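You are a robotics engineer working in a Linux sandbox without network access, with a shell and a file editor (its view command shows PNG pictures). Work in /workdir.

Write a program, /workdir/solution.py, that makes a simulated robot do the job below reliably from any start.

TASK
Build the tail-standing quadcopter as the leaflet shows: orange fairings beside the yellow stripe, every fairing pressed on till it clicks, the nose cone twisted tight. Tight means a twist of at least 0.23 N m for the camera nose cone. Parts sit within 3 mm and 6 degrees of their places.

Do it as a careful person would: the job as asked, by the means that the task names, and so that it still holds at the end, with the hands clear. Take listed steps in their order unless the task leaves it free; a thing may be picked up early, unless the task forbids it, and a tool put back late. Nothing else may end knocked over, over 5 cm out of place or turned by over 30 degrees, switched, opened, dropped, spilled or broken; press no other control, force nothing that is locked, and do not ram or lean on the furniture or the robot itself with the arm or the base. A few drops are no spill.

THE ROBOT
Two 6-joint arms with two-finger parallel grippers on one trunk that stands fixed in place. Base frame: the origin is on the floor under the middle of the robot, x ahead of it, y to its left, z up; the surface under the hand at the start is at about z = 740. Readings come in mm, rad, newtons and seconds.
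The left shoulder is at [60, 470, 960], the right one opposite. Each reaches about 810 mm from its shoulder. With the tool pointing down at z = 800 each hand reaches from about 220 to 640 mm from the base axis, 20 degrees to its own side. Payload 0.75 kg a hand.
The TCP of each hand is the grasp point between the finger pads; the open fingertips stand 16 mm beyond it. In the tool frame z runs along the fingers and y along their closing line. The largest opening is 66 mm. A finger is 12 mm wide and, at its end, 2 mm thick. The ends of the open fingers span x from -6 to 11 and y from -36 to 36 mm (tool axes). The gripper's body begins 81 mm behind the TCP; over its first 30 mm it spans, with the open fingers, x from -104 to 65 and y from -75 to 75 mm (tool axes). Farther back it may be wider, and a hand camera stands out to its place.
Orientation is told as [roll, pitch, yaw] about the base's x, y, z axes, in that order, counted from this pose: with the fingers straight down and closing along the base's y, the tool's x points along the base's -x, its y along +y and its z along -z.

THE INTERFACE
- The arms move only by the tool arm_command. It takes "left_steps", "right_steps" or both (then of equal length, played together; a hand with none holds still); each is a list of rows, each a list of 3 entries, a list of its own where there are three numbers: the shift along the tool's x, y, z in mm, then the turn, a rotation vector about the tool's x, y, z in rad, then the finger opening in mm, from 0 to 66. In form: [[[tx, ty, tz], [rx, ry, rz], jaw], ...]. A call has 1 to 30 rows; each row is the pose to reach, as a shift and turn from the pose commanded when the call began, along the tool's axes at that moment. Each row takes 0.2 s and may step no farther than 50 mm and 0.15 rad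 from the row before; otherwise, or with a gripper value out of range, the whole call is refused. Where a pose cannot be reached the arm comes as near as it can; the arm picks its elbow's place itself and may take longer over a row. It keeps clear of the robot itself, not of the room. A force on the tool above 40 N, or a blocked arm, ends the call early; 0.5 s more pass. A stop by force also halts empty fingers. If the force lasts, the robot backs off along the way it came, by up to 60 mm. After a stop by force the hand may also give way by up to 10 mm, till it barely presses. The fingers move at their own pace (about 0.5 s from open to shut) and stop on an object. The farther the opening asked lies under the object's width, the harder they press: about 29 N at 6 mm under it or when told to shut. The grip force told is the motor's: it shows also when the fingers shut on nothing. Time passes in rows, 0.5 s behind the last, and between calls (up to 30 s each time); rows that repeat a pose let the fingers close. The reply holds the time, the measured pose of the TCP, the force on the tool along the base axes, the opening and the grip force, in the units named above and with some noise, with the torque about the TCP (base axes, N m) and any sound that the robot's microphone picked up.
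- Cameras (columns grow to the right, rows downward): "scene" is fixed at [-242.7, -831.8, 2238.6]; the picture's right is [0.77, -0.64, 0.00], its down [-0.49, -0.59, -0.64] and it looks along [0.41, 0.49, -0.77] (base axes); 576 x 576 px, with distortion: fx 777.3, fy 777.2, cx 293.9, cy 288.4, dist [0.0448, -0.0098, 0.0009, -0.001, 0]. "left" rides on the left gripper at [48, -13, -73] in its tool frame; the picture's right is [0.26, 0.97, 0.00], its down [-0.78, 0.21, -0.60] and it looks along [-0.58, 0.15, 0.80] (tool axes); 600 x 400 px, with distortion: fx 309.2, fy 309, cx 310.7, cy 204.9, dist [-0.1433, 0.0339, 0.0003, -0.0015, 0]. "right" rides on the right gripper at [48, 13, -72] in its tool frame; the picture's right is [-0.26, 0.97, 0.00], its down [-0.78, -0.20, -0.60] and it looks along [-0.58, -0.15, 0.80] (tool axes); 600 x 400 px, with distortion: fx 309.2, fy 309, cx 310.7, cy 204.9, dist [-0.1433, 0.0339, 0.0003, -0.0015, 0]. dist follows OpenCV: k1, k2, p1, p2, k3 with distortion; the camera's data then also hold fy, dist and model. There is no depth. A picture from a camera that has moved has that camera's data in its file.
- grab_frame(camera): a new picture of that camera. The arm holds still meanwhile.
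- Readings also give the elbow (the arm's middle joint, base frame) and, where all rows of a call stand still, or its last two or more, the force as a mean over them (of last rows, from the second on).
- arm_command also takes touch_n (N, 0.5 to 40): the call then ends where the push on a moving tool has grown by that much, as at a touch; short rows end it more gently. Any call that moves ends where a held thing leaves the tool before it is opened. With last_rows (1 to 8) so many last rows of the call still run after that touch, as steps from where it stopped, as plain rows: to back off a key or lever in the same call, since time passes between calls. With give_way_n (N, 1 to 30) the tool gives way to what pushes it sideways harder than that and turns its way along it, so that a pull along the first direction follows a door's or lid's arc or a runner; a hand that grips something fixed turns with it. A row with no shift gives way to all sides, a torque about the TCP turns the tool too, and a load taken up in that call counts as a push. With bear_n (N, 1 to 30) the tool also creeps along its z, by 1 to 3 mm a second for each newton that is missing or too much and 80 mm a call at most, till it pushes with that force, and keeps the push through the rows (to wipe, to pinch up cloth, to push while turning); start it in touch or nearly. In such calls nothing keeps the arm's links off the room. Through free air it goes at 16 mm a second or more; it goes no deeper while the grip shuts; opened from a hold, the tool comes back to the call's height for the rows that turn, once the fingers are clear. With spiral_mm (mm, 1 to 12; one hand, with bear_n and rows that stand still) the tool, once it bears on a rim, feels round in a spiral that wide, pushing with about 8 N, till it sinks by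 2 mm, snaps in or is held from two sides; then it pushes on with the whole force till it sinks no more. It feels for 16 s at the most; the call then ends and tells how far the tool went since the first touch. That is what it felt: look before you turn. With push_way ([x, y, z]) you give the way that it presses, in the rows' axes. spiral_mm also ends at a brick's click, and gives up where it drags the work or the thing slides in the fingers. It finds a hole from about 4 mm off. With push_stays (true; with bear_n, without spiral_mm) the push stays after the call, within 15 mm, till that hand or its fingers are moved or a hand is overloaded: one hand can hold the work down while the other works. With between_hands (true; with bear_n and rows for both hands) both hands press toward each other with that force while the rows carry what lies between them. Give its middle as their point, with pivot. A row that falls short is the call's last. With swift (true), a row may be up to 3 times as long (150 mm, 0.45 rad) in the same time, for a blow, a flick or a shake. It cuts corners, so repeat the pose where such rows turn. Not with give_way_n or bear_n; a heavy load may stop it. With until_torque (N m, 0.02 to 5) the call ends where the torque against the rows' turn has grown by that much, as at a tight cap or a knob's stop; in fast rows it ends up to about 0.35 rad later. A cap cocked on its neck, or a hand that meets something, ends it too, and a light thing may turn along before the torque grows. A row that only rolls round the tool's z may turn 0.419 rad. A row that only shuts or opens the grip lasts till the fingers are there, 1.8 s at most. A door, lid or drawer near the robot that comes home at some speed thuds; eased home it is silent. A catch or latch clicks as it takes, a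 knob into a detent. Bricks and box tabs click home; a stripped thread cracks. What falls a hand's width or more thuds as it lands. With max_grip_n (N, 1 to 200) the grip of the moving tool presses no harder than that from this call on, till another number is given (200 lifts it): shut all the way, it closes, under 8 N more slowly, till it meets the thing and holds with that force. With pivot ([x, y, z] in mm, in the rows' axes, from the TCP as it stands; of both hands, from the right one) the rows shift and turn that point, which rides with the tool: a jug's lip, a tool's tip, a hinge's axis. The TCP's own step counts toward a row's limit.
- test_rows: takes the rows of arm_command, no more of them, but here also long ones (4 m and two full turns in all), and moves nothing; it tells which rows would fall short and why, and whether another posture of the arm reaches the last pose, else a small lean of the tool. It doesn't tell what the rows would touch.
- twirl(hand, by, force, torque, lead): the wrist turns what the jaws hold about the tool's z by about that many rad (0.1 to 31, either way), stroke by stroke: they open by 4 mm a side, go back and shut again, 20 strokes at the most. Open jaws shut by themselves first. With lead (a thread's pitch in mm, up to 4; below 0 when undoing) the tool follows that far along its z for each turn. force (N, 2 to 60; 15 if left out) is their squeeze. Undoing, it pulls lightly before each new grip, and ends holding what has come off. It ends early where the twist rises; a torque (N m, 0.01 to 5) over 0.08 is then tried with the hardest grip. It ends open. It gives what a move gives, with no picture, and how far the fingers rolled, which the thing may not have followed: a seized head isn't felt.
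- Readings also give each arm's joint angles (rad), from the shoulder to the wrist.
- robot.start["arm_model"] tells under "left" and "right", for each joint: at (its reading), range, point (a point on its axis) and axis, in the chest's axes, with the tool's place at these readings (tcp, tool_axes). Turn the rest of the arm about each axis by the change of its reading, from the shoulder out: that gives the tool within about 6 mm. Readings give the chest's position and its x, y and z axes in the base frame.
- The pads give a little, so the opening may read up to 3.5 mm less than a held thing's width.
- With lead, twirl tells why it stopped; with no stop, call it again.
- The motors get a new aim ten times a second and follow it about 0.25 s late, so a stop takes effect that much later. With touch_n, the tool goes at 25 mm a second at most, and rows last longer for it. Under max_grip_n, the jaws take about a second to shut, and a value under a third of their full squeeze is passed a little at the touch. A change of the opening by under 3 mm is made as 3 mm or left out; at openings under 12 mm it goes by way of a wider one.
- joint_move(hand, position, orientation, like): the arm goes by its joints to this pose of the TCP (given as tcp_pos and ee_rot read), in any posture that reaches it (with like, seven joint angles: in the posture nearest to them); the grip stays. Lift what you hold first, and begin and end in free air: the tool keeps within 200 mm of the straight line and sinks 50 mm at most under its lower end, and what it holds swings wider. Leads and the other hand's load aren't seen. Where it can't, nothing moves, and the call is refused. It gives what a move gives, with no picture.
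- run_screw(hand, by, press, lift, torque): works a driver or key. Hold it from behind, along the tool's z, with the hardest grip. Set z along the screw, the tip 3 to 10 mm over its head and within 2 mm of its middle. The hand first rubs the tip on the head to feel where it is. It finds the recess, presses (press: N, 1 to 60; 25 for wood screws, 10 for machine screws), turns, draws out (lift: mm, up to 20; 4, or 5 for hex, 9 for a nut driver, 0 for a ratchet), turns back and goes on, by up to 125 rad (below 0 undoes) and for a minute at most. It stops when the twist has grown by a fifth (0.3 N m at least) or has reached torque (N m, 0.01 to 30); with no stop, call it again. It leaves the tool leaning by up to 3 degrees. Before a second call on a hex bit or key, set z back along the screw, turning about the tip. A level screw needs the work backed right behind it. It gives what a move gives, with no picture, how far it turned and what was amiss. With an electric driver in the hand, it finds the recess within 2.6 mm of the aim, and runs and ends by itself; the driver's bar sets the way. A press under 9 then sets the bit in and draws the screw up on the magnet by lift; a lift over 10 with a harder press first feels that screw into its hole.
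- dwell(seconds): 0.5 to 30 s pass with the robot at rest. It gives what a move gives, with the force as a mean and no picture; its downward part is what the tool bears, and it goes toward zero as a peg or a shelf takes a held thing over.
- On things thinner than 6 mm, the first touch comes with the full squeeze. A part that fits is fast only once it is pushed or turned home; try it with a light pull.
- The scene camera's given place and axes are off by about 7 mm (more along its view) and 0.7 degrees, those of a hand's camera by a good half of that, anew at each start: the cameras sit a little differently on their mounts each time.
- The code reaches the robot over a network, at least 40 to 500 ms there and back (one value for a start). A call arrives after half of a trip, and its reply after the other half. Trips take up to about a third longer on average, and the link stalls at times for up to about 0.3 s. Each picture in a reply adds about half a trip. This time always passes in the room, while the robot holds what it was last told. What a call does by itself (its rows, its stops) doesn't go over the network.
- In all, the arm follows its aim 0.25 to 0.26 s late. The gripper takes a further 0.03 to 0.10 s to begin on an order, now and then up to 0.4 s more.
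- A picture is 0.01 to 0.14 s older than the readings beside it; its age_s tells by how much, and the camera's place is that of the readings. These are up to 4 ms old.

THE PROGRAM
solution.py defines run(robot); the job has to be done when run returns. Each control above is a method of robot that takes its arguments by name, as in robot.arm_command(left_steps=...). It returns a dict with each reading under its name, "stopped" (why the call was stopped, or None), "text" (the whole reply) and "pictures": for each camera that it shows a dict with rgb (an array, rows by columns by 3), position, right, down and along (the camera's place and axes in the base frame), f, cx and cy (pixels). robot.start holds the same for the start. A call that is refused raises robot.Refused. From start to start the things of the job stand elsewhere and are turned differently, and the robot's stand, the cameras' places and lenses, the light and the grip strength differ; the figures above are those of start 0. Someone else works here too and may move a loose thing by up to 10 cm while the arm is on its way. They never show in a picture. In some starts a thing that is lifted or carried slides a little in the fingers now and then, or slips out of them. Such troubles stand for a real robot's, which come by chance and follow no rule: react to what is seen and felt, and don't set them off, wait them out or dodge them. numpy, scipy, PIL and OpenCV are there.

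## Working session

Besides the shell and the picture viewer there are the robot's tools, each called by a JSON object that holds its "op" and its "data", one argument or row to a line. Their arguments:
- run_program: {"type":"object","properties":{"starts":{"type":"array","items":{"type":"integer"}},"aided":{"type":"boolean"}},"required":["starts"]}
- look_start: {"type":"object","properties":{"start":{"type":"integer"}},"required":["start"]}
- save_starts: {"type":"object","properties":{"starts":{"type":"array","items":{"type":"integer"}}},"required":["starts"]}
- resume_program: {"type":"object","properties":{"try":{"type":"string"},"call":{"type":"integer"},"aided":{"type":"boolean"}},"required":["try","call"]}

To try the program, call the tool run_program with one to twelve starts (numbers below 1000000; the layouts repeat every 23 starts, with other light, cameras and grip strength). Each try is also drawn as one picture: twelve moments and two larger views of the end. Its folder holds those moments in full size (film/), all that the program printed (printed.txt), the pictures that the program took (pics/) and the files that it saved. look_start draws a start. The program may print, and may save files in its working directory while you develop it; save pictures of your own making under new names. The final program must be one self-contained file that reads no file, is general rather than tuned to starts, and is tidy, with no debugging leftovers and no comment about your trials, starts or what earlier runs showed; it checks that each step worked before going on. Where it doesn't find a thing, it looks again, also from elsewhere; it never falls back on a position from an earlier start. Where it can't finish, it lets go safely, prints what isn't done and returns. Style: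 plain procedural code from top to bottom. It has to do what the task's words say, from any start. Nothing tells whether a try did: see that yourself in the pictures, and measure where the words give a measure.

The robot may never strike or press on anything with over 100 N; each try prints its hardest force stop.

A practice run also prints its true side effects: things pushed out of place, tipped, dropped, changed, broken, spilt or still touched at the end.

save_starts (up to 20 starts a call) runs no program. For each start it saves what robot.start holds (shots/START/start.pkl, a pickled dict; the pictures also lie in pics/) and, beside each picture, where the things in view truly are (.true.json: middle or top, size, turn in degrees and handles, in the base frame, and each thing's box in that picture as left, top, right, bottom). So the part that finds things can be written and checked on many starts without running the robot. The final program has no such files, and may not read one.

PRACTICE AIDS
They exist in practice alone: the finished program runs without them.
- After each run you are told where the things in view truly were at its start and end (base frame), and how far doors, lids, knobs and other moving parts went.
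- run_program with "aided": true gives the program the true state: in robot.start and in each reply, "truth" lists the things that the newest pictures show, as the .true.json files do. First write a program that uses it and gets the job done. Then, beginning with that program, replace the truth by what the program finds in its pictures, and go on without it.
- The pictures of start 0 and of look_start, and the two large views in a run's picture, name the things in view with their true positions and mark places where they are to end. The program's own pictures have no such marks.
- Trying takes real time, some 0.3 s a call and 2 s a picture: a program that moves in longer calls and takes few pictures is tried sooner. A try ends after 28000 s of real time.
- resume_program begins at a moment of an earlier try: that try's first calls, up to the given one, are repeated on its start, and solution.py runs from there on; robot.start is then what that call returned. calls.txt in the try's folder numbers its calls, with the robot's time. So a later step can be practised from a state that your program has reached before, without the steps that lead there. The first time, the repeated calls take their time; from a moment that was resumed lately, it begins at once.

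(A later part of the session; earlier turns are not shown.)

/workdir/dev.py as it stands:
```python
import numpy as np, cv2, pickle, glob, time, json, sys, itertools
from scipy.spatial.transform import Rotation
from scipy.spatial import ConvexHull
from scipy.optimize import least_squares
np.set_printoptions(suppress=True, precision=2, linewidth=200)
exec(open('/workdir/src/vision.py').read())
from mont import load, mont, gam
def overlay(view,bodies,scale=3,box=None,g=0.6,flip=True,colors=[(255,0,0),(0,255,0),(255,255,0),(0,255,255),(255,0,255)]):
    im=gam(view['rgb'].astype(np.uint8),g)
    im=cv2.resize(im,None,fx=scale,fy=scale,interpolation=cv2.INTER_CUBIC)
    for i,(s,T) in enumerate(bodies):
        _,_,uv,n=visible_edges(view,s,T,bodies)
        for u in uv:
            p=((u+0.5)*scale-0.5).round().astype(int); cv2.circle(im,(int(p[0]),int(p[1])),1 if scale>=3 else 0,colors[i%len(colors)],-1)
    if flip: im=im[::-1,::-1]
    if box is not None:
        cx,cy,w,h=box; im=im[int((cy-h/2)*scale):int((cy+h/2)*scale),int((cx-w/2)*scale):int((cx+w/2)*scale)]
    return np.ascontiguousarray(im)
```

```bash
cd /workdir && cat mk.sh && wc -l src/*.py && cat src/head.py src/vision.py
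```

```text
#!/bin/bash
cd /workdir/src; cat head.py vision.py parts.py arm.py calib.py hand.py find.py plan.py watch.py task.py "$@" > ../solution.py; python3 -m py_compile ../solution.py
   252 src/arm.py
    84 src/arm0.py
    96 src/calib.py
    59 src/dbg.py
    13 src/e1.py
    21 src/e10.py
    30 src/e11.py
    28 src/e12.py
    29 src/e13.py
    27 src/e14.py
    21 src/e15.py
    43 src/e16.py
    18 src/e17.py
    20 src/e18.py
    25 src/e19.py
    40 src/e2.py
    39 src/e20.py
     5 src/e21.py
    36 src/e3.py
     9 src/e4.py
    54 src/e8.py
    52 src/e9.py
   211 src/find.py
    73 src/hand.py
     8 src/head.py
   128 src/parts.py
   292 src/plan.py
   284 src/task.py
   358 src/vision.py
   233 src/watch.py
    37 src/x_base.py
    41 src/x_exp.py
    56 src/x_kin.py
  2722 total
import itertools

import cv2
import numpy as np
from scipy.spatial import ConvexHull
from scipy.spatial.distance import cdist
from scipy.spatial.transform import Rotation

# ---------------------------------------------------------------- poses

def turn(vector):
    return cv2.Rodrigues(np.array(vector, float))[0]


def turn_of(R):
    return Rotation.from_matrix(R).as_rotvec()


def Rx(a):
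    return turn([a, 0, 0])


def Ry(a):
    return turn([0, a, 0])


def Rz(a):
    return turn([0, 0, a])


def pose(p=(0, 0, 0), R=np.eye(3)):
    T = np.eye(4)
    T[:3, :3] = R
    T[:3, 3] = p
    return T


def inv(T):
    return pose(-T[:3, :3].T @ T[:3, 3], T[:3, :3].T)


def apply(T, points):
    return np.asarray(points, float) @ T[:3, :3].T + T[:3, 3]


def nudged(T, step):
    """T shifted by step[:3] and turned about its own origin by step[3:], both in base axes."""
    return pose(T[:3, 3] + step[:3], turn(step[3:]) @ T[:3, :3])


def gap(T, start):
    """The step that nudges start into T."""
    return np.r_[T[:3, 3] - start[:3, 3], turn_of(T[:3, :3] @ start[:3, :3].T)]


def raised(T, height):
    return pose((0, 0, height)) @ T


def turned(T, angle, point=(0, 0, 0)):
    """T turned about the vertical through a point of its own."""
    place = apply(T, point)
    return pose(place, Rz(angle)) @ pose(-place) @ T


def bearing(vector):
    return np.arctan2(vector[1], vector[0])


def levelled(T):
    return pose(T[:3, 3], Rz(bearing(T[:3, 0])))


def unit(v):
    return v / np.maximum(np.linalg.norm(v, axis=-1, keepdims=True), 1e-12)


def wrap(angle, period=2 * np.pi):
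    return (angle + period / 2) % period - period / 2


# ---------------------------------------------------------------- shapes

def new_shape():
    """Edge samples with their tangents, smooth outlines, and convex hulls that hide what lies behind."""
    return dict(points=np.zeros((0, 3)), tangents=np.zeros((0, 3)), lathes=[], lofts=[], hulls=[])


def add_lines(shape, corners, T=np.eye(4), closed=False, step=1.5):
    corners = apply(T, corners)
    ends = np.roll(corners, -1, 0) if closed else corners[1:]
    for a, b in zip(corners, ends):
        n = max(1, int(np.linalg.norm(b - a) / step + 0.137))
        share = (np.arange(n) + 1.0) / (n + 1)
        shape['points'] = np.vstack([shape['points'], a + share[:, None] * (b - a)])
        shape['tangents'] = np.vstack([shape['tangents'], np.tile(unit(b - a), (n, 1))])


def add_arc(shape, radius, z, T=np.eye(4), start=0.0, end=2 * np.pi, step=1.5):
    n = max(8, int(radius * (end - start) / step + 0.137))
    a = start + (np.arange(n) + 0.5) / n * (end - start)
    shape['points'] = np.vstack([shape['points'], apply(T, np.c_[radius * np.cos(a), radius * np.sin(a), z + 0 * a])])
    shape['tangents'] = np.vstack([shape['tangents'], np.c_[-np.sin(a), np.cos(a), 0 * a] @ T[:3, :3].T])


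def add_hull(shape, corners, T=np.eye(4)):
    corners = apply(T, corners)
    planes = ConvexHull(corners).equations
    planes = planes[np.unique(planes.round(3), axis=0, return_index=True)[1]]
    middle = corners.mean(0)
    shape['hulls'].append((planes, middle, np.linalg.norm(corners - middle, axis=1).max(), corners))


def add_box(shape, x, y, z, T=np.eye(4), step=1.5, foot=True):
    ring = [(x[0], y[0]), (x[1], y[0]), (x[1], y[1]), (x[0], y[1])]
    for level in z if foot else z[1:]:
        add_lines(shape, [(a, b, level) for a, b in ring], T, True, step)
    for a, b in ring:
        add_lines(shape, [(a, b, z[0]), (a, b, z[1])], T, step=step)
    add_hull(shape, [(a, b, level) for a, b in ring for level in z], T)


def add_lathe(shape, profile, T=np.eye(4), step=1.5):
    """A convex body of revolution about z; profile lists (radius, z) from the bottom up."""
    profile = np.array(profile, float)
    rows = []
    for a, b in zip(profile, profile[1:]):
        n = max(1, int(np.linalg.norm(b - a) / step + 0.137))
        normal = unit(np.array([b[1] - a[1], a[0] - b[0]]))
        rows += [np.r_[a + (k + 0.5) / n * (b - a), normal] for k in range(n)]
    shape['lathes'].append((np.array(rows), T))
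    coarse = profile[np.unique(np.linspace(0, len(profile) - 1, 6).round().astype(int))]
    a = np.arange(16) * np.pi / 8
    add_hull(shape, np.vstack([np.c_[r * np.cos(a), r * np.sin(a), z + 0 * a] for r, z in coarse]), T)


def add_loft(shape, first, second):
    """A convex body ruled between two closed curves with equally many points."""
    shape['lofts'].append((first, second))
    add_hull(shape, np.vstack([first[::4], second[::4]]))


def middle_of(shape):
    return np.mean([hull[1] for hull in shape['hulls']], 0)


def edges_seen_from(shape, eye):
    """All edge samples of a shape, with the outlines of its smooth parts as they appear from eye."""
    points, tangents = [shape['points']], [shape['tangents']]
    for rows, T in shape['lathes']:
        local = apply(inv(T), eye)
        r, z, nr, nz = rows.T
        cosine = (nr * r + nz * (z - local[2])) / np.maximum(nr * np.hypot(*local[:2]), 1e-9)
        for side in (-1, 1):
            a = np.arctan2(local[1], local[0]) + side * np.arccos(np.clip(cosine, -1, 1))
            P = np.c_[r * np.cos(a), r * np.sin(a), z]
            tangent = unit(np.cross(np.c_[nr * np.cos(a), nr * np.sin(a), nz], P - local))
            points.append(apply(T, P))
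            tangents.append(tangent @ T[:3, :3].T * (np.abs(cosine) < 1)[:, None])
    for first, second in shape['lofts']:
        normals = np.cross(np.roll(first, -1, 0) - first, second - first)
        front = ((first - eye) * normals).sum(1) > 0
        share = np.linspace(0.03, 0.97, 36)[:, None]
        for k in (np.argmax(front & ~np.roll(front, 1)), np.argmax(~front & np.roll(front, 1))):
            points.append(first[k] + share * (second[k] - first[k]))
            tangents.append(np.tile(unit(second[k] - first[k]), (len(share), 1)))
    return np.vstack(points), np.vstack(tangents)


def hidden(points, eye, bodies, swell=-0.25):
    """Which of the points cannot be seen from eye for the bodies, each a (shape, pose)."""
    out = np.zeros(len(points), bool)
    for shape, T in bodies:
        back = inv(T)
        start = apply(back, eye)
        rays = apply(back, points) - start
        length = np.linalg.norm(rays, axis=1)
        for planes, middle, radius, _ in shape['hulls']:
            along = np.clip(rays @ (middle - start) / length ** 2, 0, 1)
            miss = np.linalg.norm(start + along[:, None] * rays - middle, axis=1)
            near = np.flatnonzero(~out & (miss < radius + max(swell, 0)))
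            if len(near) == 0:
                continue
            slope = rays[near] @ planes[:, :3].T
            cross = (swell - planes[:, :3] @ start - planes[:, 3]) / np.where(np.abs(slope) < 1e-9, 1e-9, slope)
            enter = np.where(slope <= -1e-9, cross, 0).max(1)
            leave = np.where(slope > -1e-9, cross, 1).min(1)
            out[near[enter < np.minimum(leave, 1)]] = True
    return out


# ---------------------------------------------------------------- cameras

def project(lens, X):
    """Pixels of points given in a camera's frame."""
    z = np.maximum(X[..., 2], 1.0)
    x, y = np.clip(X[..., 0] / z, -2, 2), np.clip(X[..., 1] / z, -2, 2)
    k1, k2, p1, p2, k3 = lens['dist']
    r2 = x * x + y * y
    radial = 1 + r2 * (k1 + r2 * (k2 + r2 * k3))
    u = x * radial + 2 * p1 * x * y + p2 * (r2 + 2 * x * x)
    v = y * radial + p1 * (r2 + 2 * y * y) + 2 * p2 * x * y
    return np.stack([lens['f'] * u + lens['cx'], lens['fy'] * v + lens['cy']], -1)


def rays_of(lens, pixels):
    K = np.array([[lens['f'], 0, lens['cx']], [0, lens['fy'], lens['cy']], [0, 0, 1]])
    xy = cv2.undistortPoints(np.asarray(pixels, float).reshape(-1, 1, 2), K, np.asarray(lens['dist'], float))[:, 0]
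    return np.c_[xy, np.ones(len(xy))]


def make_view(picture):
    """A picture prepared for measuring, with the camera's pose as it is told."""
    axes = np.column_stack([picture['right'], picture['down'], picture['along']])
    told = pose(picture['position'], Rotation.from_matrix(axes).as_matrix())
    lens = dict(f=picture['f'], fy=picture.get('fy', picture['f']), cx=picture['cx'], cy=picture['cy'],
                dist=np.asarray(picture.get('dist', np.zeros(5)), float))
    rgb = np.asarray(picture['rgb']).astype(np.float32)
    return dict(rgb=rgb, tone=cv2.GaussianBlur(rgb, (0, 0), 0.6), lens=lens, told=told, T=told.copy(),
                free=np.ones(rgb.shape[:2], bool))


def pixels_of(view, points):
    return project(view['lens'], apply(inv(view['T']), points))


def in_picture(view, pixels, margin=3):
    height, width = view['free'].shape
    u, v = pixels[..., 0], pixels[..., 1]
    inside = (u > margin) & (u < width - 1 - margin) & (v > margin) & (v < height - 1 - margin)
    return inside & view['free'][np.clip(v, 0, height - 1).round().astype(int), np.clip(u, 0, width - 1).round().astype(int)]


def sample(image, pixels):
    grid = pixels.astype(np.float32)
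    return cv2.remap(image, grid[..., 0], grid[..., 1], cv2.INTER_LINEAR, borderMode=cv2.BORDER_REPLICATE)


def outlines(view, shape, T):
    """The polygons in the picture that a body's hulls cover."""
    polygons = []
    for _, middle, radius, corners in shape['hulls']:
        to_camera = inv(view['T']) @ T
        if len(corners) <= 24 and radius > 0.15 * np.linalg.norm(apply(to_camera, middle)):
            share = np.linspace(0, 0.5, 7)[:, None, None, None]
            corners = (corners * share + corners[:, None] * (1 - share)).reshape(-1, 3)
        X = apply(to_camera, corners)
        X = X[X[:, 2] > 0.45 * np.hypot(X[:, 0], X[:, 1])]
        if len(X) > 2:
            polygons.append(cv2.convexHull(project(view['lens'], X).astype(np.float32))[:, 0])
    return polygons


def filled(polygons, size):
    mask = np.zeros(size, np.uint8)
    for polygon in polygons:
        cv2.fillConvexPoly(mask, np.round(16 * polygon).astype(np.int32), 1, shift=4)
    return mask


def cover(view, bodies):
    return filled([polygon for shape, T in bodies for polygon in outlines(view, shape, T)], view['free'].shape)


def visible_edges(view, shape, T, bodies):
    """Edge samples of one body that this view should show: indices, points, pixels and normals in the picture."""
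    eye = view['T'][:3, 3]
    points, tangents = edges_seen_from(shape, apply(inv(T), eye))
    to_camera = inv(view['T']) @ T
    X = apply(to_camera, points)
    pixels = project(view['lens'], X)
    along = project(view['lens'], X + 0.1 * tangents @ to_camera[:3, :3].T) - pixels
    speed = np.linalg.norm(along, axis=1) * np.linalg.norm(X, axis=1) / (0.1 * view['lens']['f'])
    keep = np.flatnonzero((X[:, 2] > 15) & (speed > 0.2) & in_picture(view, pixels))
    keep = keep[~hidden(apply(T, points[keep]), eye, bodies)]
    return keep, points[keep], pixels[keep], unit(along[keep, ::-1] * [1, -1])


def edge_strength(view, pixels, normals, reach):
    """Contrast across each edge sample, at half-pixel offsets along its normal."""
    offsets = np.arange(-2 * reach - 4, 2 * reach + 5) * 0.5
    line = pixels[:, None] + offsets[None, :, None] * normals[:, None]
    side = normals[:, None, ::-1] * [1, -1]
    tone = sum(sample(view['tone'], line + k * side) for k in (-1.2, 0, 1.2)) / 3
    change = np.linalg.norm(tone[:, 3:] - tone[:, :-3], axis=2) / np.sqrt(3)
    level = (tone[:, 3:] + tone[:, :-3]).mean(2) / 2
    return (offsets[3:] + offsets[:-3]) / 2, change, level


def find_edges(view, pixels, normals, reach):
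    """Offset to the likeliest edge within reach pixels of each sample, and how much to trust it."""
    offsets, change, level = edge_strength(view, pixels, normals, int(np.ceil(reach)))
    middle = change[:, 1:-1]
    clear = np.clip((middle - 1.0) / (4 + 0.06 * level[:, 1:-1]), 0, None)
    peak = (middle >= change[:, :-2]) & (middle > change[:, 2:])
    worth = peak * clear / (1 + 0.5 * clear) * np.exp(-(offsets[1:-1] / reach) ** 2)
    k = worth.argmax(1)
    n = np.arange(len(k))
    a, b, c = change[n, k], change[n, k + 1], change[n, k + 2]
    offset = offsets[k + 1] + 0.5 * np.clip(0.5 * (a - c) / np.minimum(a - 2 * b + c, -1e-6), -0.5, 0.5)
    return offset, np.minimum(clear[n, k], 1) ** 2 * (worth[n, k] > 0)


def pixel_slopes(view, points, normals):
    """How far each point moves along its normal in the picture per mm along the base axes."""
    base = pixels_of(view, points)
    return np.stack([((pixels_of(view, points + 0.01 * axis) - base) * normals).sum(1) / 0.01 for axis in np.eye(3)], 1)


def edge_maps(view, blur):
    """Edge contrast for eight directions of the normal, saturated so that faint edges count too."""
    if blur not in view:
        tone = cv2.GaussianBlur(view['rgb'], (0, 0), 1.0)
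        gx, gy = (cv2.Sobel(tone, cv2.CV_32F, *d, scale=0.125) for d in ((1, 0), (0, 1)))
        xx, xy, yy = (gx * gx).mean(2), (gx * gy).mean(2), (gy * gy).mean(2)
        size = np.sqrt(xx + yy)
        clear = np.clip((size - 0.6) / (1.5 + 0.025 * tone.mean(2)), 0, 1) * view['free']
        angle = 0.5 * np.arctan2(2 * xy, xx - yy)
        maps = [(clear * np.cos(angle - k * np.pi / 8) ** 12).astype(np.float32) for k in range(8)]
        view[blur] = np.array([cv2.GaussianBlur(m, (0, 0), blur) - cv2.GaussianBlur(m, (0, 0), 3 * blur + 3) for m in maps])
    return view[blur]


def edge_score(view, pixels, normals, blur):
    """Mean edge response for sets of samples; the last axis but one runs over the samples."""
    maps = edge_maps(view, blur)
    way = np.round(np.arctan2(normals[..., 1], normals[..., 0]) * 8 / np.pi).astype(int) % 8
    u = np.clip(pixels[..., 0] + 0.5, 0, maps.shape[2] - 1).astype(int)
    v = np.clip(pixels[..., 1] + 0.5, 0, maps.shape[1] - 1).astype(int)
    return (maps[way, v, u] * in_picture(view, pixels, 1)).mean(-1)


def edge_terms(view, shape, T, bodies, reach):
    """For one body in one view: offsets of the edges found, their weights, and their slopes by a nudge of the body."""
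    _, points, pixels, normals = visible_edges(view, shape, T, bodies)
    if len(points) < 6:
        return np.zeros((0, 6)), np.zeros(0), np.zeros(0)
    offsets, weights = find_edges(view, pixels, normals, reach)
    points = apply(T, points)
    slopes = pixel_slopes(view, points, normals)
    return np.c_[slopes, np.cross(points - T[:3, 3], slopes)], offsets, weights


def match(views, shape, T, spread, others=(), reaches=(5, 4, 3, 2, 1.5), guess=None):
    """The pose that lays a body's edges on those of the pictures, what they tell of it, and the share that fits.

    spread is the covariance of the nudge that may lead from the guess to the true pose."""
    guess = T if guess is None else guess
    belief = np.linalg.inv(spread)
    for reach in reaches:
        terms = [edge_terms(view, shape, T, [(shape, T)] + list(others), reach) for view in views]
        J, offsets, weights = (np.concatenate(part) for part in zip(*terms))
        step, misfit, known = np.zeros(6), offsets, np.zeros((6, 6))
        for k in range(5):
            width = max(0.6, reach / (1 + 0.7 * k))
            trust = weights / (1 + (misfit / width) ** 2) ** 2 / width ** 2
            known = J.T @ (J * trust[:, None])
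            step = np.linalg.solve(known + belief, J.T @ (trust * offsets) - belief @ gap(T, guess))
            misfit = offsets - J @ step
        T = nudged(T, step)
    good = (weights * (np.abs(misfit) < 0.7)).sum()
    return dict(T=T, known=known, share=good / max(len(weights), 1), count=good)


def spread_of(shift, angle):
    return np.diag(np.r_[np.ones(3) * shift, np.ones(3) * angle] ** 2)
```

```bash
cd /workdir && cat src/parts.py src/arm.py
```

```text
# ---------------------------------------------------------------- the parts, in mm

FUSELAGE_TOP, SHOULDER_RING, SLOT_FLOOR, BAY_FLOOR, RAIL_PLACE = 137.0, 131.0, 66.0, 81.0, 17.88
RING_PLACE, RING_HEIGHT, FLANGE_TOP, MOTOR_FOOT = 72.1, 11.9, 5.37, -22.4
STAND_HEIGHT, STAND_SEATS = 38.0, (-81, -27, 27, 81)
DIAGONALS = np.pi / 4 + np.arange(4) * np.pi / 2


def fuselage_shape():
    """The origin is on the table under its axis and the stripe faces -x."""
    shape = new_shape()
    add_hull(shape, [(26 * np.cos(a), 26 * np.sin(a), z) for a in np.arange(8) * np.pi / 4 for z in (6, 66)])
    add_lathe(shape, [(27.9, 66.2), (27.9, SHOULDER_RING)])
    add_lathe(shape, [(24.63, SHOULDER_RING), (24.63, FUSELAGE_TOP)])
    neck, head = 2.85, 5.89
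    mouth, flank = np.sqrt(24.63 ** 2 - neck ** 2), np.sqrt(27.9 ** 2 - neck ** 2)
    half_slot = [(mouth, neck), (22.43, neck), (22.43, head), (17.6, head)]
    for angle in DIAGONALS:
        T = pose(R=Rz(angle))
        add_lines(shape, [(x, y, FUSELAGE_TOP) for x, y in half_slot] + [(x, -y, FUSELAGE_TOP) for x, y in half_slot[::-1]], T, step=1.2)
        add_lines(shape, [(14.05, -14.05, FUSELAGE_TOP), (14.05, 14.05, FUSELAGE_TOP)], T)
        for side in (-1, 1):
            add_lines(shape, [(flank, neck * side, SHOULDER_RING), (flank, neck * side, SLOT_FLOOR + 1)], T)
        for radius, z in ((24.63, FUSELAGE_TOP), (27.9, SHOULDER_RING)):
            add_arc(shape, radius, z, T, np.arcsin(neck / radius), np.pi / 2 - np.arcsin(neck / radius))
    add_lines(shape, [(-27.44, y, z) for y, z in ((-6.44, 71.1), (6.44, 71.1), (6.44, 126.6), (-6.44, 126.6))], closed=True)
    return shape


def jig_shape():
    """The fuselage with the plate and the posts around it."""
    shape = fuselage_shape()
    add_arc(shape, 106.95, 6.1, step=4)
    add_hull(shape, [(106 * np.cos(a), 106 * np.sin(a), z) for a in np.arange(20) * np.pi / 10 for z in (0, 6)])
    for angle in DIAGONALS:
        for side in (-1, 1):
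            add_box(shape, (84.23, 95.67), sorted((13.04 * side, 18.52 * side)), (6.1, 65.5), pose(R=Rz(angle)), 2.5, foot=False)
        add_arc(shape, 1.48, 8.1, pose(Rz(angle - np.pi / 4) @ [91.85, 0, 0]))
    return shape


def wing_shape():
    """The origin is under the back of the rail and x runs toward the ring."""
    shape = new_shape()
    head, neck, height = 5.58, 2.63, 64.0
    half_rail = [(10.63, neck), (4.26, neck), (4.26, head), (0, head)]
    add_lines(shape, [(x, y, height) for x, y in half_rail] + [(x, -y, height) for x, y in half_rail[::-1]], step=1.2)
    for x, y in itertools.product((0, 4.26), (-head, head)):
        add_lines(shape, [(x, y, 3), (x, y, height)])
    add_lines(shape, [(0.9, 0.9 - head, 0), (0.9, head - 0.9, 0)], step=1.2)
    add_hull(shape, list(itertools.product((0, 4.26), (-head, head), (2, height))))
    add_hull(shape, list(itertools.product((4.26, 10.63), (-neck, neck), (0, height))))
    a = np.arange(128) * np.pi / 64
    up, across = np.cos(a), np.sin(a) * (1 - 0.06 * np.cos(a) + 0.46 * np.cos(a) ** 2)
    root = np.c_[10.63 + 0 * a, 6.41 * across, 32.2 * (1 + up)]
    tip = np.c_[53.82 + 0 * a, 6.0 * across, 17.3 * (1 + up)]
    add_loft(shape, root, tip)
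    add_lines(shape, root[::2], closed=True, step=9)
    add_lines(shape, tip[::3], closed=True, step=9)
    T = pose((RING_PLACE, 0, 0))
    add_lathe(shape, [(17.48, 0), (17.48, RING_HEIGHT)], T)
    for radius, z in ((17.48, 0), (17.48, RING_HEIGHT), (11.77, RING_HEIGHT)):
        add_arc(shape, radius, z, T)
    return shape


def bullet_shape(radius, shoulder, height):
    shape = new_shape()
    a = np.linspace(0, np.pi / 2, 14)[:-1]
    add_lathe(shape, [(radius, 0)] + list(zip(radius * np.cos(a) ** 1.1, shoulder + (height - shoulder) * np.sin(a))) + [(0.01, height)])
    add_arc(shape, radius, 0)
    return shape


def cone_shape():
    """The lens looks toward -x."""
    shape = bullet_shape(27.7, 30.7, 76.1)
    T = pose((-19.9, 0, 62.35), Ry(-1.19))
    add_arc(shape, 7.72, 0, T)
    add_arc(shape, 4.73, 0, T)
    add_lathe(shape, [(7.72, -4), (7.72, 0)], T)
    return shape


def battery_shape():
    shape = new_shape()
    add_box(shape, (-13.65, 13.65), (-13.65, 13.65), (0, 73.6))
    add_lines(shape, [(-13.65, -13.65, 6.2), (13.65, -13.65, 6.2), (13.65, 13.65, 6.2), (-13.65, 13.65, 6.2)], closed=True)
    return shape


def motor_shape():
    """The origin is in the plane on which the flange rests."""
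    shape = new_shape()
    add_lathe(shape, [(14.2, 0), (14.2, 4.57), (13.4, FLANGE_TOP)])
    add_lathe(shape, [(6.98, FLANGE_TOP), (6.98, 17.0), (6.18, 17.8)])
    for radius, z in ((14.2, 0), (14.2, 4.57), (6.98, FLANGE_TOP), (6.98, 17.0)):
        add_arc(shape, radius, z)
    add_lathe(shape, [(11.0, MOTOR_FOOT), (11.0, 0)])
    add_lathe(shape, [(2.5, -31), (2.5, MOTOR_FOOT)])
    add_arc(shape, 11.0, MOTOR_FOOT)
    add_arc(shape, 11.0, -14.06)
    return shape


def stand_shape():
    shape = new_shape()
    add_box(shape, (-109.8, 109.8), (-23.9, 23.9), (33, STAND_HEIGHT), step=3)
    for ends in ((-109.6, -102), (102, 109.6)):
        add_box(shape, ends, (-30, 30), (0, 33), step=3)
    return shape


def leaflet_shape():
    """The origin is under the middle of the sheet's lower edge, and the sheet leans back toward x."""
    shape = new_shape()
    sheet = [(0, -210, 1), (0, 210, 1), (139, 210, 264), (139, -210, 264)]
    add_lines(shape, sheet, closed=True, step=6)
    add_hull(shape, sheet + [(x + 4, y, z - 1) for x, y, z in sheet])
    add_hull(shape, [(x, y, z) for y in (-150, 150) for x, z in ((6, 0), (193, 0), (100, 175))])
    return shape


FUSELAGE, JIG, WING = fuselage_shape(), jig_shape(), wing_shape()
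FAIRING, CONE, BATTERY, MOTOR = bullet_shape(17.55, 19.7, 42.0), cone_shape(), battery_shape(), motor_shape()
STAND, LEAFLET = stand_shape(), leaflet_shape()


# ---------------------------------------------------------------- the arms and their errors

HANDS = ('left', 'right')
TABLE_HEIGHT = 740.0
DOWN = np.diag([-1.0, 1.0, -1.0])
UPPER_ARM, FOREARM, HAND_LENGTH, ELBOW_OFFSET = 305.85, 300.0, 199.75, 0.19595
JOINT_SIGNS = {'left': np.array([-1, 1, 1, -1, 1, -1]), 'right': np.ones(6)}
JOINT_LOW = np.array([-2.0, -1.6, 0.0, -2.95, 0.12, -2.95])
JOINT_HIGH = np.array([2.0, 1.215, 2.9, 2.95, 2.15, 2.95])
# Per arm: offsets of the six joints, shift and turn of its base, shift and turn of its camera on the mount.
ARM_ERRORS = np.r_[0.025, 0.008, 0.008, 0.06, 0.03, 0.04, [5, 5, 2], [0.007] * 3, [3] * 3, [0.006] * 3]

# How far the joints give, in rad per N m, and how far an aim must lead to move them when they bear no load.
GIVE = np.array([0.005, 0.003, 0.003, 0.010, 0.008, 0.015])
STICTION = np.array([0.0036, 0.0028, 0.0028, 0.002, 0.002, 0.004])

world = {}
arms = {}


def other(hand):
    return HANDS[1 - HANDS.index(hand)]


def chain(hand, q, errors=np.zeros(18)):
    """Tool pose, joint axes and points on them, for joint readings q and the given errors of the arm."""
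    q = q + errors[:6]
    shoulder = arms[hand]['shoulder'] + errors[6:9]
    base = turn(errors[9:12]) @ Rz(q[0])
    forearm = base @ Ry(q[1] + q[2])
    rolled = forearm @ Rz(q[3])
    R = rolled @ Ry(q[4]) @ Rz(q[5])
    elbow = shoulder + base @ Ry(q[1] + ELBOW_OFFSET)[:, 2] * UPPER_ARM
    wrist = elbow + forearm[:, 2] * FOREARM
    axes = np.array([base[:, 2], base[:, 1], base[:, 1], forearm[:, 2], rolled[:, 1], R[:, 2]])
    return pose(wrist + R[:, 2] * HAND_LENGTH, R), axes, np.array([shoulder, shoulder, elbow, wrist, wrist, wrist])


def turn_slopes(axes, points, place):
    """Nudges of a pose at place, one column for a unit turn about each axis."""
    return np.vstack([np.cross(axes, place - points).T, axes.T])


def tool_at(hand, q):
    return chain(hand, q, arms[hand]['errors'])[0]


def tool_pose(hand):
    return tool_at(hand, arms[hand]['q'])


def camera_mount(hand):
    return nudged(arms[hand]['mount'], arms[hand]['errors'][12:])


def camera_slopes(hand, q, place):
    """Nudges of a pose at place that rides with the camera, one column for each error of the arm."""
    tool, axes, points = chain(hand, q, arms[hand]['errors'])
    eye = (tool @ camera_mount(hand))[:3, 3]
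    shifts = np.eye(6)[:, :3]
    return np.hstack([turn_slopes(axes, points, place), shifts, turn_slopes(np.eye(3), points[0], place),
                      shifts @ tool[:3, :3], turn_slopes(tool[:3, :3].T, eye, place)])


def joints_for(hand, T, reach=601.0):
    """Joint readings that put the true tool at T, or None."""
    errors = arms[hand]['errors']
    T = inv(pose(arms[hand]['shoulder'] + errors[6:9], turn(errors[9:12]))) @ T
    wrist = T[:3, 3] - HAND_LENGTH * T[:3, 2]
    span = np.linalg.norm(wrist)
    if not 200 < span < reach:
        return None
    bend = np.arccos((span ** 2 - UPPER_ARM ** 2 - FOREARM ** 2) / (2 * UPPER_ARM * FOREARM))
    rise = np.arctan2(np.hypot(*wrist[:2]), wrist[2]) - np.arctan2(FOREARM * np.sin(bend), UPPER_ARM + FOREARM * np.cos(bend))
    base = np.arctan2(wrist[1], wrist[0])
    M = (Rz(base) @ Ry(rise + bend)).T @ T[:3, :3]
    q = np.array([base, rise - ELBOW_OFFSET, bend + ELBOW_OFFSET, np.arctan2(M[1, 2], M[0, 2]),
                  np.arccos(np.clip(M[2, 2], -1, 1)), np.arctan2(M[2, 1], -M[2, 0])]) - errors[:6]
    return q if np.all((q > JOINT_LOW) & (q < JOINT_HIGH)) else None


def leaning(heading, lean, roll=0.0):
    """Tool axes with the fingers leaning from the vertical toward the heading."""
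    return Rz(heading) @ Ry(-lean) @ DOWN @ Rz(roll)


def read_pose(hand, reply):
    return pose(reply[hand + '_tcp_pos'], Rotation.from_euler('xyz', reply[hand + '_ee_rot']).as_matrix() @ DOWN)


def take_readings(reply):
    """Keep the reply; the coarse joint readings are sharpened by the finer reading of the tool's pose."""
    world['reply'] = reply
    scale = np.repeat([1 / 0.12, 1 / 0.001], 3)
    for hand in HANDS:
        q = np.delete(reply[hand + '_joint angles'], 2) * JOINT_SIGNS[hand]
        T, axes, points = chain(hand, q)
        J = turn_slopes(axes, points, T[:3, 3]) * scale[:, None]
        arms[hand]['q'] = q + np.linalg.solve(J.T @ J + np.eye(6) / 0.0015 ** 2, J.T @ (gap(read_pose(hand, reply), T) * scale))
        arms[hand]['width'] = reply[hand + '_gripper_width']
    return reply


def begin(robot):
    start = robot.start
    world.clear()
    world.update(robot=robot, sightings=[], things=[], jig=pose((0, 0, TABLE_HEIGHT)), first_jig=pose((0, 0, TABLE_HEIGHT)))
    for hand in HANDS:
        arms[hand] = dict(shoulder=np.round(np.add(start['chest position'], start['arm_model'][hand]['point'][1])),
                          mount=inv(read_pose(hand, start)) @ make_view(start['pictures'][hand])['told'],
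                          errors=np.zeros(18), jaw=66.0, held=None, adrift=True)
    take_readings(start)
    for hand in HANDS:
        arms[hand]['aim'] = arms[hand]['q'].copy()


# ---------------------------------------------------------------- moving

def rows_between(hand, first, last, pace):
    """Joint vectors from first to last, so close that each makes a row."""
    for count in itertools.count(1):
        path = [first + (last - first) * k / count for k in range(count + 1)]
        poses = [chain(hand, q)[0] for q in path]
        steps = np.array([gap(b, a) for a, b in zip(poses, poses[1:])])
        longest = max(np.linalg.norm(steps[:, :3], axis=1).max() / pace, np.linalg.norm(steps[:, 3:], axis=1).max() / 0.14)
        if longest <= 1 and np.abs(last - first).max() / count < 0.2:
            return path[1:]


def play(hand, aims, pace=45.0, hold=0):
    """Lead the arm's aim through these joint vectors. Tells whether all rows ran."""
    arm = arms[hand]
    if arm['adrift']:
        settle(hand)
    path = [q for a, b in zip([arm['aim']] + list(aims), aims) for q in rows_between(hand, a, b, pace)]
    path += path[-1:] * hold
    world['heard'] = ''
    for first in range(0, len(path), 28):
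        part = path[first:first + 28]
        back = inv(chain(hand, arm['aim'])[0])
        steps = [back @ chain(hand, q)[0] for q in part]
        rows = [[S[:3, 3].tolist(), turn_of(S[:3, :3]).tolist(), float(arm['jaw'])] for S in steps]
        reply = take_readings(world['robot'].arm_command(**{hand + '_steps': rows}))
        world['heard'] += reply['text'].partition('heard')[2]
        arm['aim'] = part[-1]
        if reply['stopped'] or 'approached as far as' in reply['text']:
            arm.update(aim=arm['q'] + dead_band(hand, arm['q'])[0], adrift=True)
            return False
    return True


def settle(hand):
    """Make the arm's aim known again after a call that ended early: a move by the joints sets it outright."""
    arm, robot = arms[hand], world['robot']
    arm.update(aim=arm['q'] + dead_band(hand, arm['q'])[0], adrift=False)
    T = chain(hand, arm['aim'])[0]
    try:
        take_readings(robot.joint_move(hand=hand, position=T[:3, 3].tolist(),
                                       orientation=Rotation.from_matrix(T[:3, :3] @ DOWN).as_euler('xyz').tolist(),
                                       like=np.insert(arm['aim'] * JOINT_SIGNS[hand], 2, 0).tolist()))
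    except robot.Refused:
        arm['aim'] = arm['q'].copy()


def dead_band(hand, q):
    """Middle and half width of the range of aims, counted from q, in which sag and friction keep the joints at q."""
    tool, axes, points = chain(hand, q)
    loads = ((7.85, (points[0] + points[2]) / 2, 2), (7.16, (points[2] + points[3]) / 2, 3), (7.06, apply(tool, [-15, 0, -105]), 6))
    torque = sum(-weight / 1000 * turn_slopes(axes, points, place)[2] * (np.arange(6) < joints) for weight, place, joints in loads)
    return -GIVE * torque, STICTION + 0.0015 * np.abs(torque)


def aims_for(hand, path, start):
    """Aims that lead the joints along the path by as much as sag and friction hold them back."""
    aims, at = [], start
    for q in path:
        way = np.sign(q - at) * (np.abs(q - at) > 0.0006)
        middle, half = dead_band(hand, q)
        aims.append(q + middle + way * half)
        at = np.where(way != 0, q, at)
    return aims


def drive(hand, path, pace=45.0, hold=1):
    return play(hand, aims_for(hand, path, arms[hand]['q']), pace, hold)


def within_reach(hand, T, reach=602.0):
    """T, drawn level toward the shoulder as far as the arm's length demands."""
    wrist = T[:3, 3] - HAND_LENGTH * T[:3, 2] - arms[hand]['shoulder'] - arms[hand]['errors'][6:9]
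    excess = np.hypot(*wrist[:2]) - np.sqrt(max(reach ** 2 - wrist[2] ** 2, 0))
    return pose(-max(excess, 0) * unit(wrist * [1, 1, 0])) @ T


def straight(hand, first, last, step=12.0):
    """Joint vectors along the straight way between two tool poses, or None where part of it is out of reach."""
    way = gap(last, first)
    count = int(max(np.linalg.norm(way[:3]) / step, np.linalg.norm(way[3:]) / 0.1)) + 1
    path = [joints_for(hand, within_reach(hand, nudged(first, way * k / count), 603.5), 604.0) for k in range(1, count + 1)]
    return None if any(q is None for q in path) else path


def glide(hand, goal, step=12.0, hold=1):
    path = straight(hand, tool_pose(hand), goal, step)
    return path is not None and drive(hand, path, hold=hold)


def hover(hand, goal, point, tolerance, tries, rise=10.0):
    """Come down onto the goal over and over, each time allowing for the last miss, till a point of the tool is in its place.

    Every joint arrives moving, and the same way each time, so that its friction acts alike. Tells whether it came near."""
    arm = arms[hand]
    q, over = joints_for(hand, goal, 604.0), joints_for(hand, within_reach(hand, raised(goal, rise), 604.0), 604.5)
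    if q is None or over is None:
        return False
    back = np.where(over < q, -1, 1) * np.maximum(np.abs(over - q), [0.005, 0.005, 0.006, 0.012, 0.012, 0.012])
    aims = aims_for(hand, [q + share * back for share in (1, 0.6, 0.3, 0.1, 0)], q)
    tool, axes, points = chain(hand, q, arm['errors'])
    J = turn_slopes(axes, points, apply(tool, point))[:3]
    trim = np.zeros(6)
    for k in range(tries):
        if not play(hand, [aim + trim for aim in aims[:1] + aims], hold=2):
            return False
        miss = apply(tool_pose(hand), point) - apply(goal, point)
        if np.hypot(*miss[:2]) < tolerance * (1 + 0.1 * k) and abs(miss[2]) < 1.2:
            break
        trim -= 0.7 * J.T @ np.linalg.solve(J @ J.T + 30.0 ** 2 * np.eye(3), np.clip(miss, -3, 3))
    note('hover', k + 1, miss)
    return np.linalg.norm(miss) < 4


def lower(hand, depth, step=2.0):
    """Go on straight down from where the tool is, keeping the lead that the joints have."""
    arm = arms[hand]
    start = tool_pose(hand)
    path = straight(hand, start, raised(start, -depth), step)
    return path is not None and play(hand, [q + arm['aim'] - arm['q'] for q in path], hold=1)


def bear(hand, force, point, base, rows=3):
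    """Push down on a point of the tool with a force in N, by leading the aim beyond base as far as the joints give."""
    arm = arms[hand]
    tool, axes, points = chain(hand, arm['q'])
    aim = base - GIVE * turn_slopes(axes, points, apply(tool, point))[2] * force / 1000
    return play(hand, [arm['aim'] + (aim - arm['aim']) * (k + 1) / rows for k in range(rows)], hold=2)


def set_jaw(hand, opening):
    arms[hand]['jaw'] = opening
    return play(hand, [arms[hand]['aim']], hold=3)
```

```bash
cd /workdir && cat src/calib.py src/hand.py
```

```text
# ---------------------------------------------------------------- looking, and learning the arms' errors

def look(camera):
    """A new picture, with the camera put where all that has been learned says that it is."""
    view = make_view(world['robot'].grab_frame(camera=camera)['pictures'][camera])
    view['camera'] = camera
    if camera in HANDS:
        view['q'] = arms[camera]['q'].copy()
        view['T'] = tool_pose(camera) @ camera_mount(camera)
        view['free'] = finger_free(camera, view)
    else:
        view['T'][:3, 3] += world['jig'][:3, 3] - world['first_jig'][:3, 3]
    for hand in HANDS:
        if arms[hand]['held']:
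            arms[hand]['held']['T'] = tool_pose(hand) @ arms[hand]['held']['grip']
    return view


def jig_spread(hand, q):
    """Covariance of the jig's pose as this arm's camera will find it."""
    J = sighting_slopes(hand, q)
    return J @ world['spread'] @ J.T + spread_of(0.4, 0.003)


def sighting_slopes(hand, q):
    J = np.zeros((6, 40))
    J[:, 18 * HANDS.index(hand):][:, :18] = camera_slopes(hand, q, world['jig'][:3, 3])
    J[:, 36:] = -np.eye(6)[:, [0, 1, 2, 5]]
    return J


def calibrate():
    """Fit the errors of both arms and the jig's place to all sightings of the jig."""
    prior = np.diag(1 / np.r_[ARM_ERRORS, ARM_ERRORS, 30, 30, 3, 0.2] ** 2)
    before = world['jig']
    for _ in range(3):
        x = np.r_[arms['left']['errors'], arms['right']['errors'], gap(world['jig'], world['first_jig'])[[0, 1, 2, 5]]]
        known, pull = prior.copy(), -prior @ x
        for hand, q, seen, weight in world['sightings']:
            misfit = gap(tool_at(hand, q) @ camera_mount(hand) @ seen, world['jig'])
            J = sighting_slopes(hand, q)
            trust = weight / (1 + misfit @ weight @ misfit / 60) if len(world['sightings']) > 10 else weight
            known += J.T @ trust @ J
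            pull -= J.T @ trust @ misfit
        world['spread'] = np.linalg.inv(known)
        x = x + world['spread'] @ pull
        arms['left']['errors'], arms['right']['errors'] = x[:18], x[18:36]
        world['jig'] = nudged(world['first_jig'], np.r_[x[36:39], 0, 0, x[39]])
    for thing in world['things']:
        thing['T'] = pose((world['jig'] - before)[:3, 3]) @ thing['T']


def likely_poses(view, shape, T, spread, count):
    """Poses drawn from the spread around T and slid across the picture to where the edges fit best."""
    _, points, _, normals = visible_edges(view, shape, T, [(shape, T)])
    pick = np.linspace(0, len(points) - 1, min(len(points), 200)).astype(int)
    points, normals = points[pick], normals[pick]
    middle = apply(T, points.mean(0))
    depth = apply(inv(view['T']), middle)[2]
    steps = np.arange(-10, 11, 2.5)
    shifts = np.stack(np.meshgrid(steps, steps), -1).reshape(-1, 1, 2)
    trials = []
    for step in np.random.default_rng(len(world['sightings'])).multivariate_normal(np.zeros(6), spread, count):
        score = edge_score(view, pixels_of(view, apply(nudged(T, step), points)) + shifts, normals, 2.5)
        step[:3] += view['T'][:3, :2] @ shifts[score.argmax(), 0] * depth / view['lens']['f']
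        trials.append((score.max(), nudged(T, step)))
    return [T for _, T in sorted(trials, key=lambda trial: -trial[0])[:5]]


def sight_jig(view):
    """Find the jig in a hand camera's picture and learn from it. Tells whether it was seen well."""
    hand, jig = view['camera'], world['jig']
    spread = jig_spread(hand, view['q'])
    doubt = np.sqrt(np.trace(spread[:3, :3]))
    starts = [jig] + (likely_poses(view, JIG, jig, 1.5 * spread, int(min(150 * doubt, 4000))) if doubt > 3 else [])
    fit = max((match([view], JIG, T, 4 * spread, (), (6, 5, 4, 3, 2, 1.5), jig) for T in starts), key=lambda fit: fit['count'])
    note('jig', hand, doubt, fit['share'], fit['count'])
    if fit['share'] < 0.55 or fit['count'] < 150:
        return False
    top = np.eye(6)
    top[:3, 3:] = np.cross([0, 0, 110], np.eye(3)).T
    noise = 6 * np.linalg.inv(fit['known'] + np.linalg.inv(spread_of(20, 0.2))) + top @ spread_of(0.2, 0.0008) @ top.T
    seen = inv(view['T']) @ fit['T']
    world['sightings'].append((hand, view['q'], seen, np.linalg.inv(noise)))
    calibrate()
    view['T'] = world['jig'] @ inv(seen)
    return True


def viewpoint(hand, target, heading, dip, distance, roll=0.0):
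    """Tool pose from which the hand's camera looks at the target along the heading, dipping by this angle."""
    axes = Rz(heading) @ Ry(np.pi / 2 + dip) @ Rz(np.pi / 2 + roll)
    camera = pose(target - distance * axes[:, 2], axes @ Rx(-0.2))
    return camera @ inv(camera_mount(hand))


# ---------------------------------------------------------------- the gripper's shape

def finger_shape(side):
    """One finger in tool axes, with the inner face of its tip at y = 0."""
    shape = new_shape()
    sections = ((-1.2, 7.8, 0, 2.4, 16.7), (-13.8, 14.8, 3.3, 16.5, -17), (-20.8, 19, 5.4, 23.5, -35), (-27, 22, 7.5, 26.5, -50))
    blade = [(x, y, z) for x0, x1, y0, y1, z in sections for x in (x0, x1) for y in (y0, y1)]
    knuckle = [(18.3 + 9.6 * np.cos(a), y, -49.7 + 9.6 * np.sin(a)) for a in np.arange(12) * np.pi / 6 for y in (7, 26.5)]
    for corners in (blade, knuckle):
        add_hull(shape, np.array(corners) * [1, side, 1])
    return shape


FINGERS = {side: finger_shape(side) for side in (-1, 1)}


def fingers_of(hand):
    return [(FINGERS[side], tool_pose(hand) @ pose((0, side * arms[hand]['width'] / 2, 0))) for side in (-1, 1)]


def finger_free(hand, view):
    """The part of a hand camera's picture that its own fingers leave free."""
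    doubt = np.sqrt(np.diag(world['spread'])[18 * HANDS.index(hand):][12:15].max())
    return cv2.distanceTransform(1 - cover(view, fingers_of(hand)), cv2.DIST_L2, 3) > 3 + 7 * doubt


FINGER_BALLS = np.array([(x, y, z, r) for xs, y, z, r in (
    ((1, 5.5), 1.5, 14.5, 2.2), ((-1, 3, 7), 3, 9, 3.2), ((-3, 2, 7), 5, 2, 4.5), ((-5, 1, 7), 7.3, -7, 5.8),
    ((-7, 0.5, 8), 10, -17, 7.5), ((-10, 0, 9), 13, -30, 9.5), ((-16, 0, 17), 17, -47, 11.5), ((-8, 11), 17, -65, 14)) for x in xs])
PALM_BALLS = np.array([(x, y, -92, 17) for x in (-3, 11) for y in range(-60, 61, 20)]
                      + [(x, y, -82, 14) for x in (35, 52) for y in (-14, 0, 14)]
                      + [(-83, y, -115, 32) for y in (-8, 8)] + [(-45, 0, -118, 22), (-8, 0, -125, 34), (-5, 0, -160, 38), (0, 0, -200, 42)])


# The room that is wanted around each sphere of the two fingers, the palm and the arm.
MARGINS = np.repeat([6.0, 15.0, 30.0], [2 * len(FINGER_BALLS), len(PALM_BALLS), 12])
TRUNK = new_shape()
add_hull(TRUNK, list(itertools.product((-300, 200), (-700, 700), (600, 845))))


def balls_of(hand, q, width):
    """Spheres (x, y, z, radius) that cover the gripper and the arm."""
    tool, _, points = chain(hand, q, arms[hand]['errors'])
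    finger = FINGER_BALLS + [0, width / 2, 0, 0]
    balls = np.vstack([finger, finger * [1, -1, 1, 1], PALM_BALLS])
    balls[:, :3] = apply(tool, balls[:, :3])
    share = np.linspace(0.15, 1, 6)[:, None]
    links = [np.c_[points[a] + share * (points[b] - points[a]), np.full(6, radius)] for a, b, radius in ((3, 2, 42), (2, 1, 60))]
    return np.vstack([balls] + links)


def balls_in(shape, T):
    """Points at the middles and corners of a body's hulls, as spheres without size."""
    points = np.vstack([np.vstack([corners[::len(corners) // 24 + 1], middle]) for _, middle, _, corners in shape['hulls']])
    return np.c_[apply(T, points), np.zeros(len(points))]


def solids_of(bodies):
    """The planes, middles and radii of the bodies' hulls, in the base frame."""
    hulls = [(planes @ inv(T), apply(T, middle), radius) for shape, T in bodies for planes, middle, radius, _ in shape['hulls']]
    planes, middles, radii = zip(*hulls)
    return planes, np.array(middles), np.array(radii)


def gaps(balls, solids, enough=30.0):
    """How far each sphere is from the nearest solid, or enough."""
    planes, middles, radii = solids
    least = np.full(len(balls), enough)
    for k in np.flatnonzero((cdist(balls[:, :3], middles) - balls[:, 3:] - radii < enough).any(0)):
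        least = np.minimum(least, (balls[:, :3] @ planes[k][:, :3].T + planes[k][:, 3]).max(1) - balls[:, 3])
    return least
```

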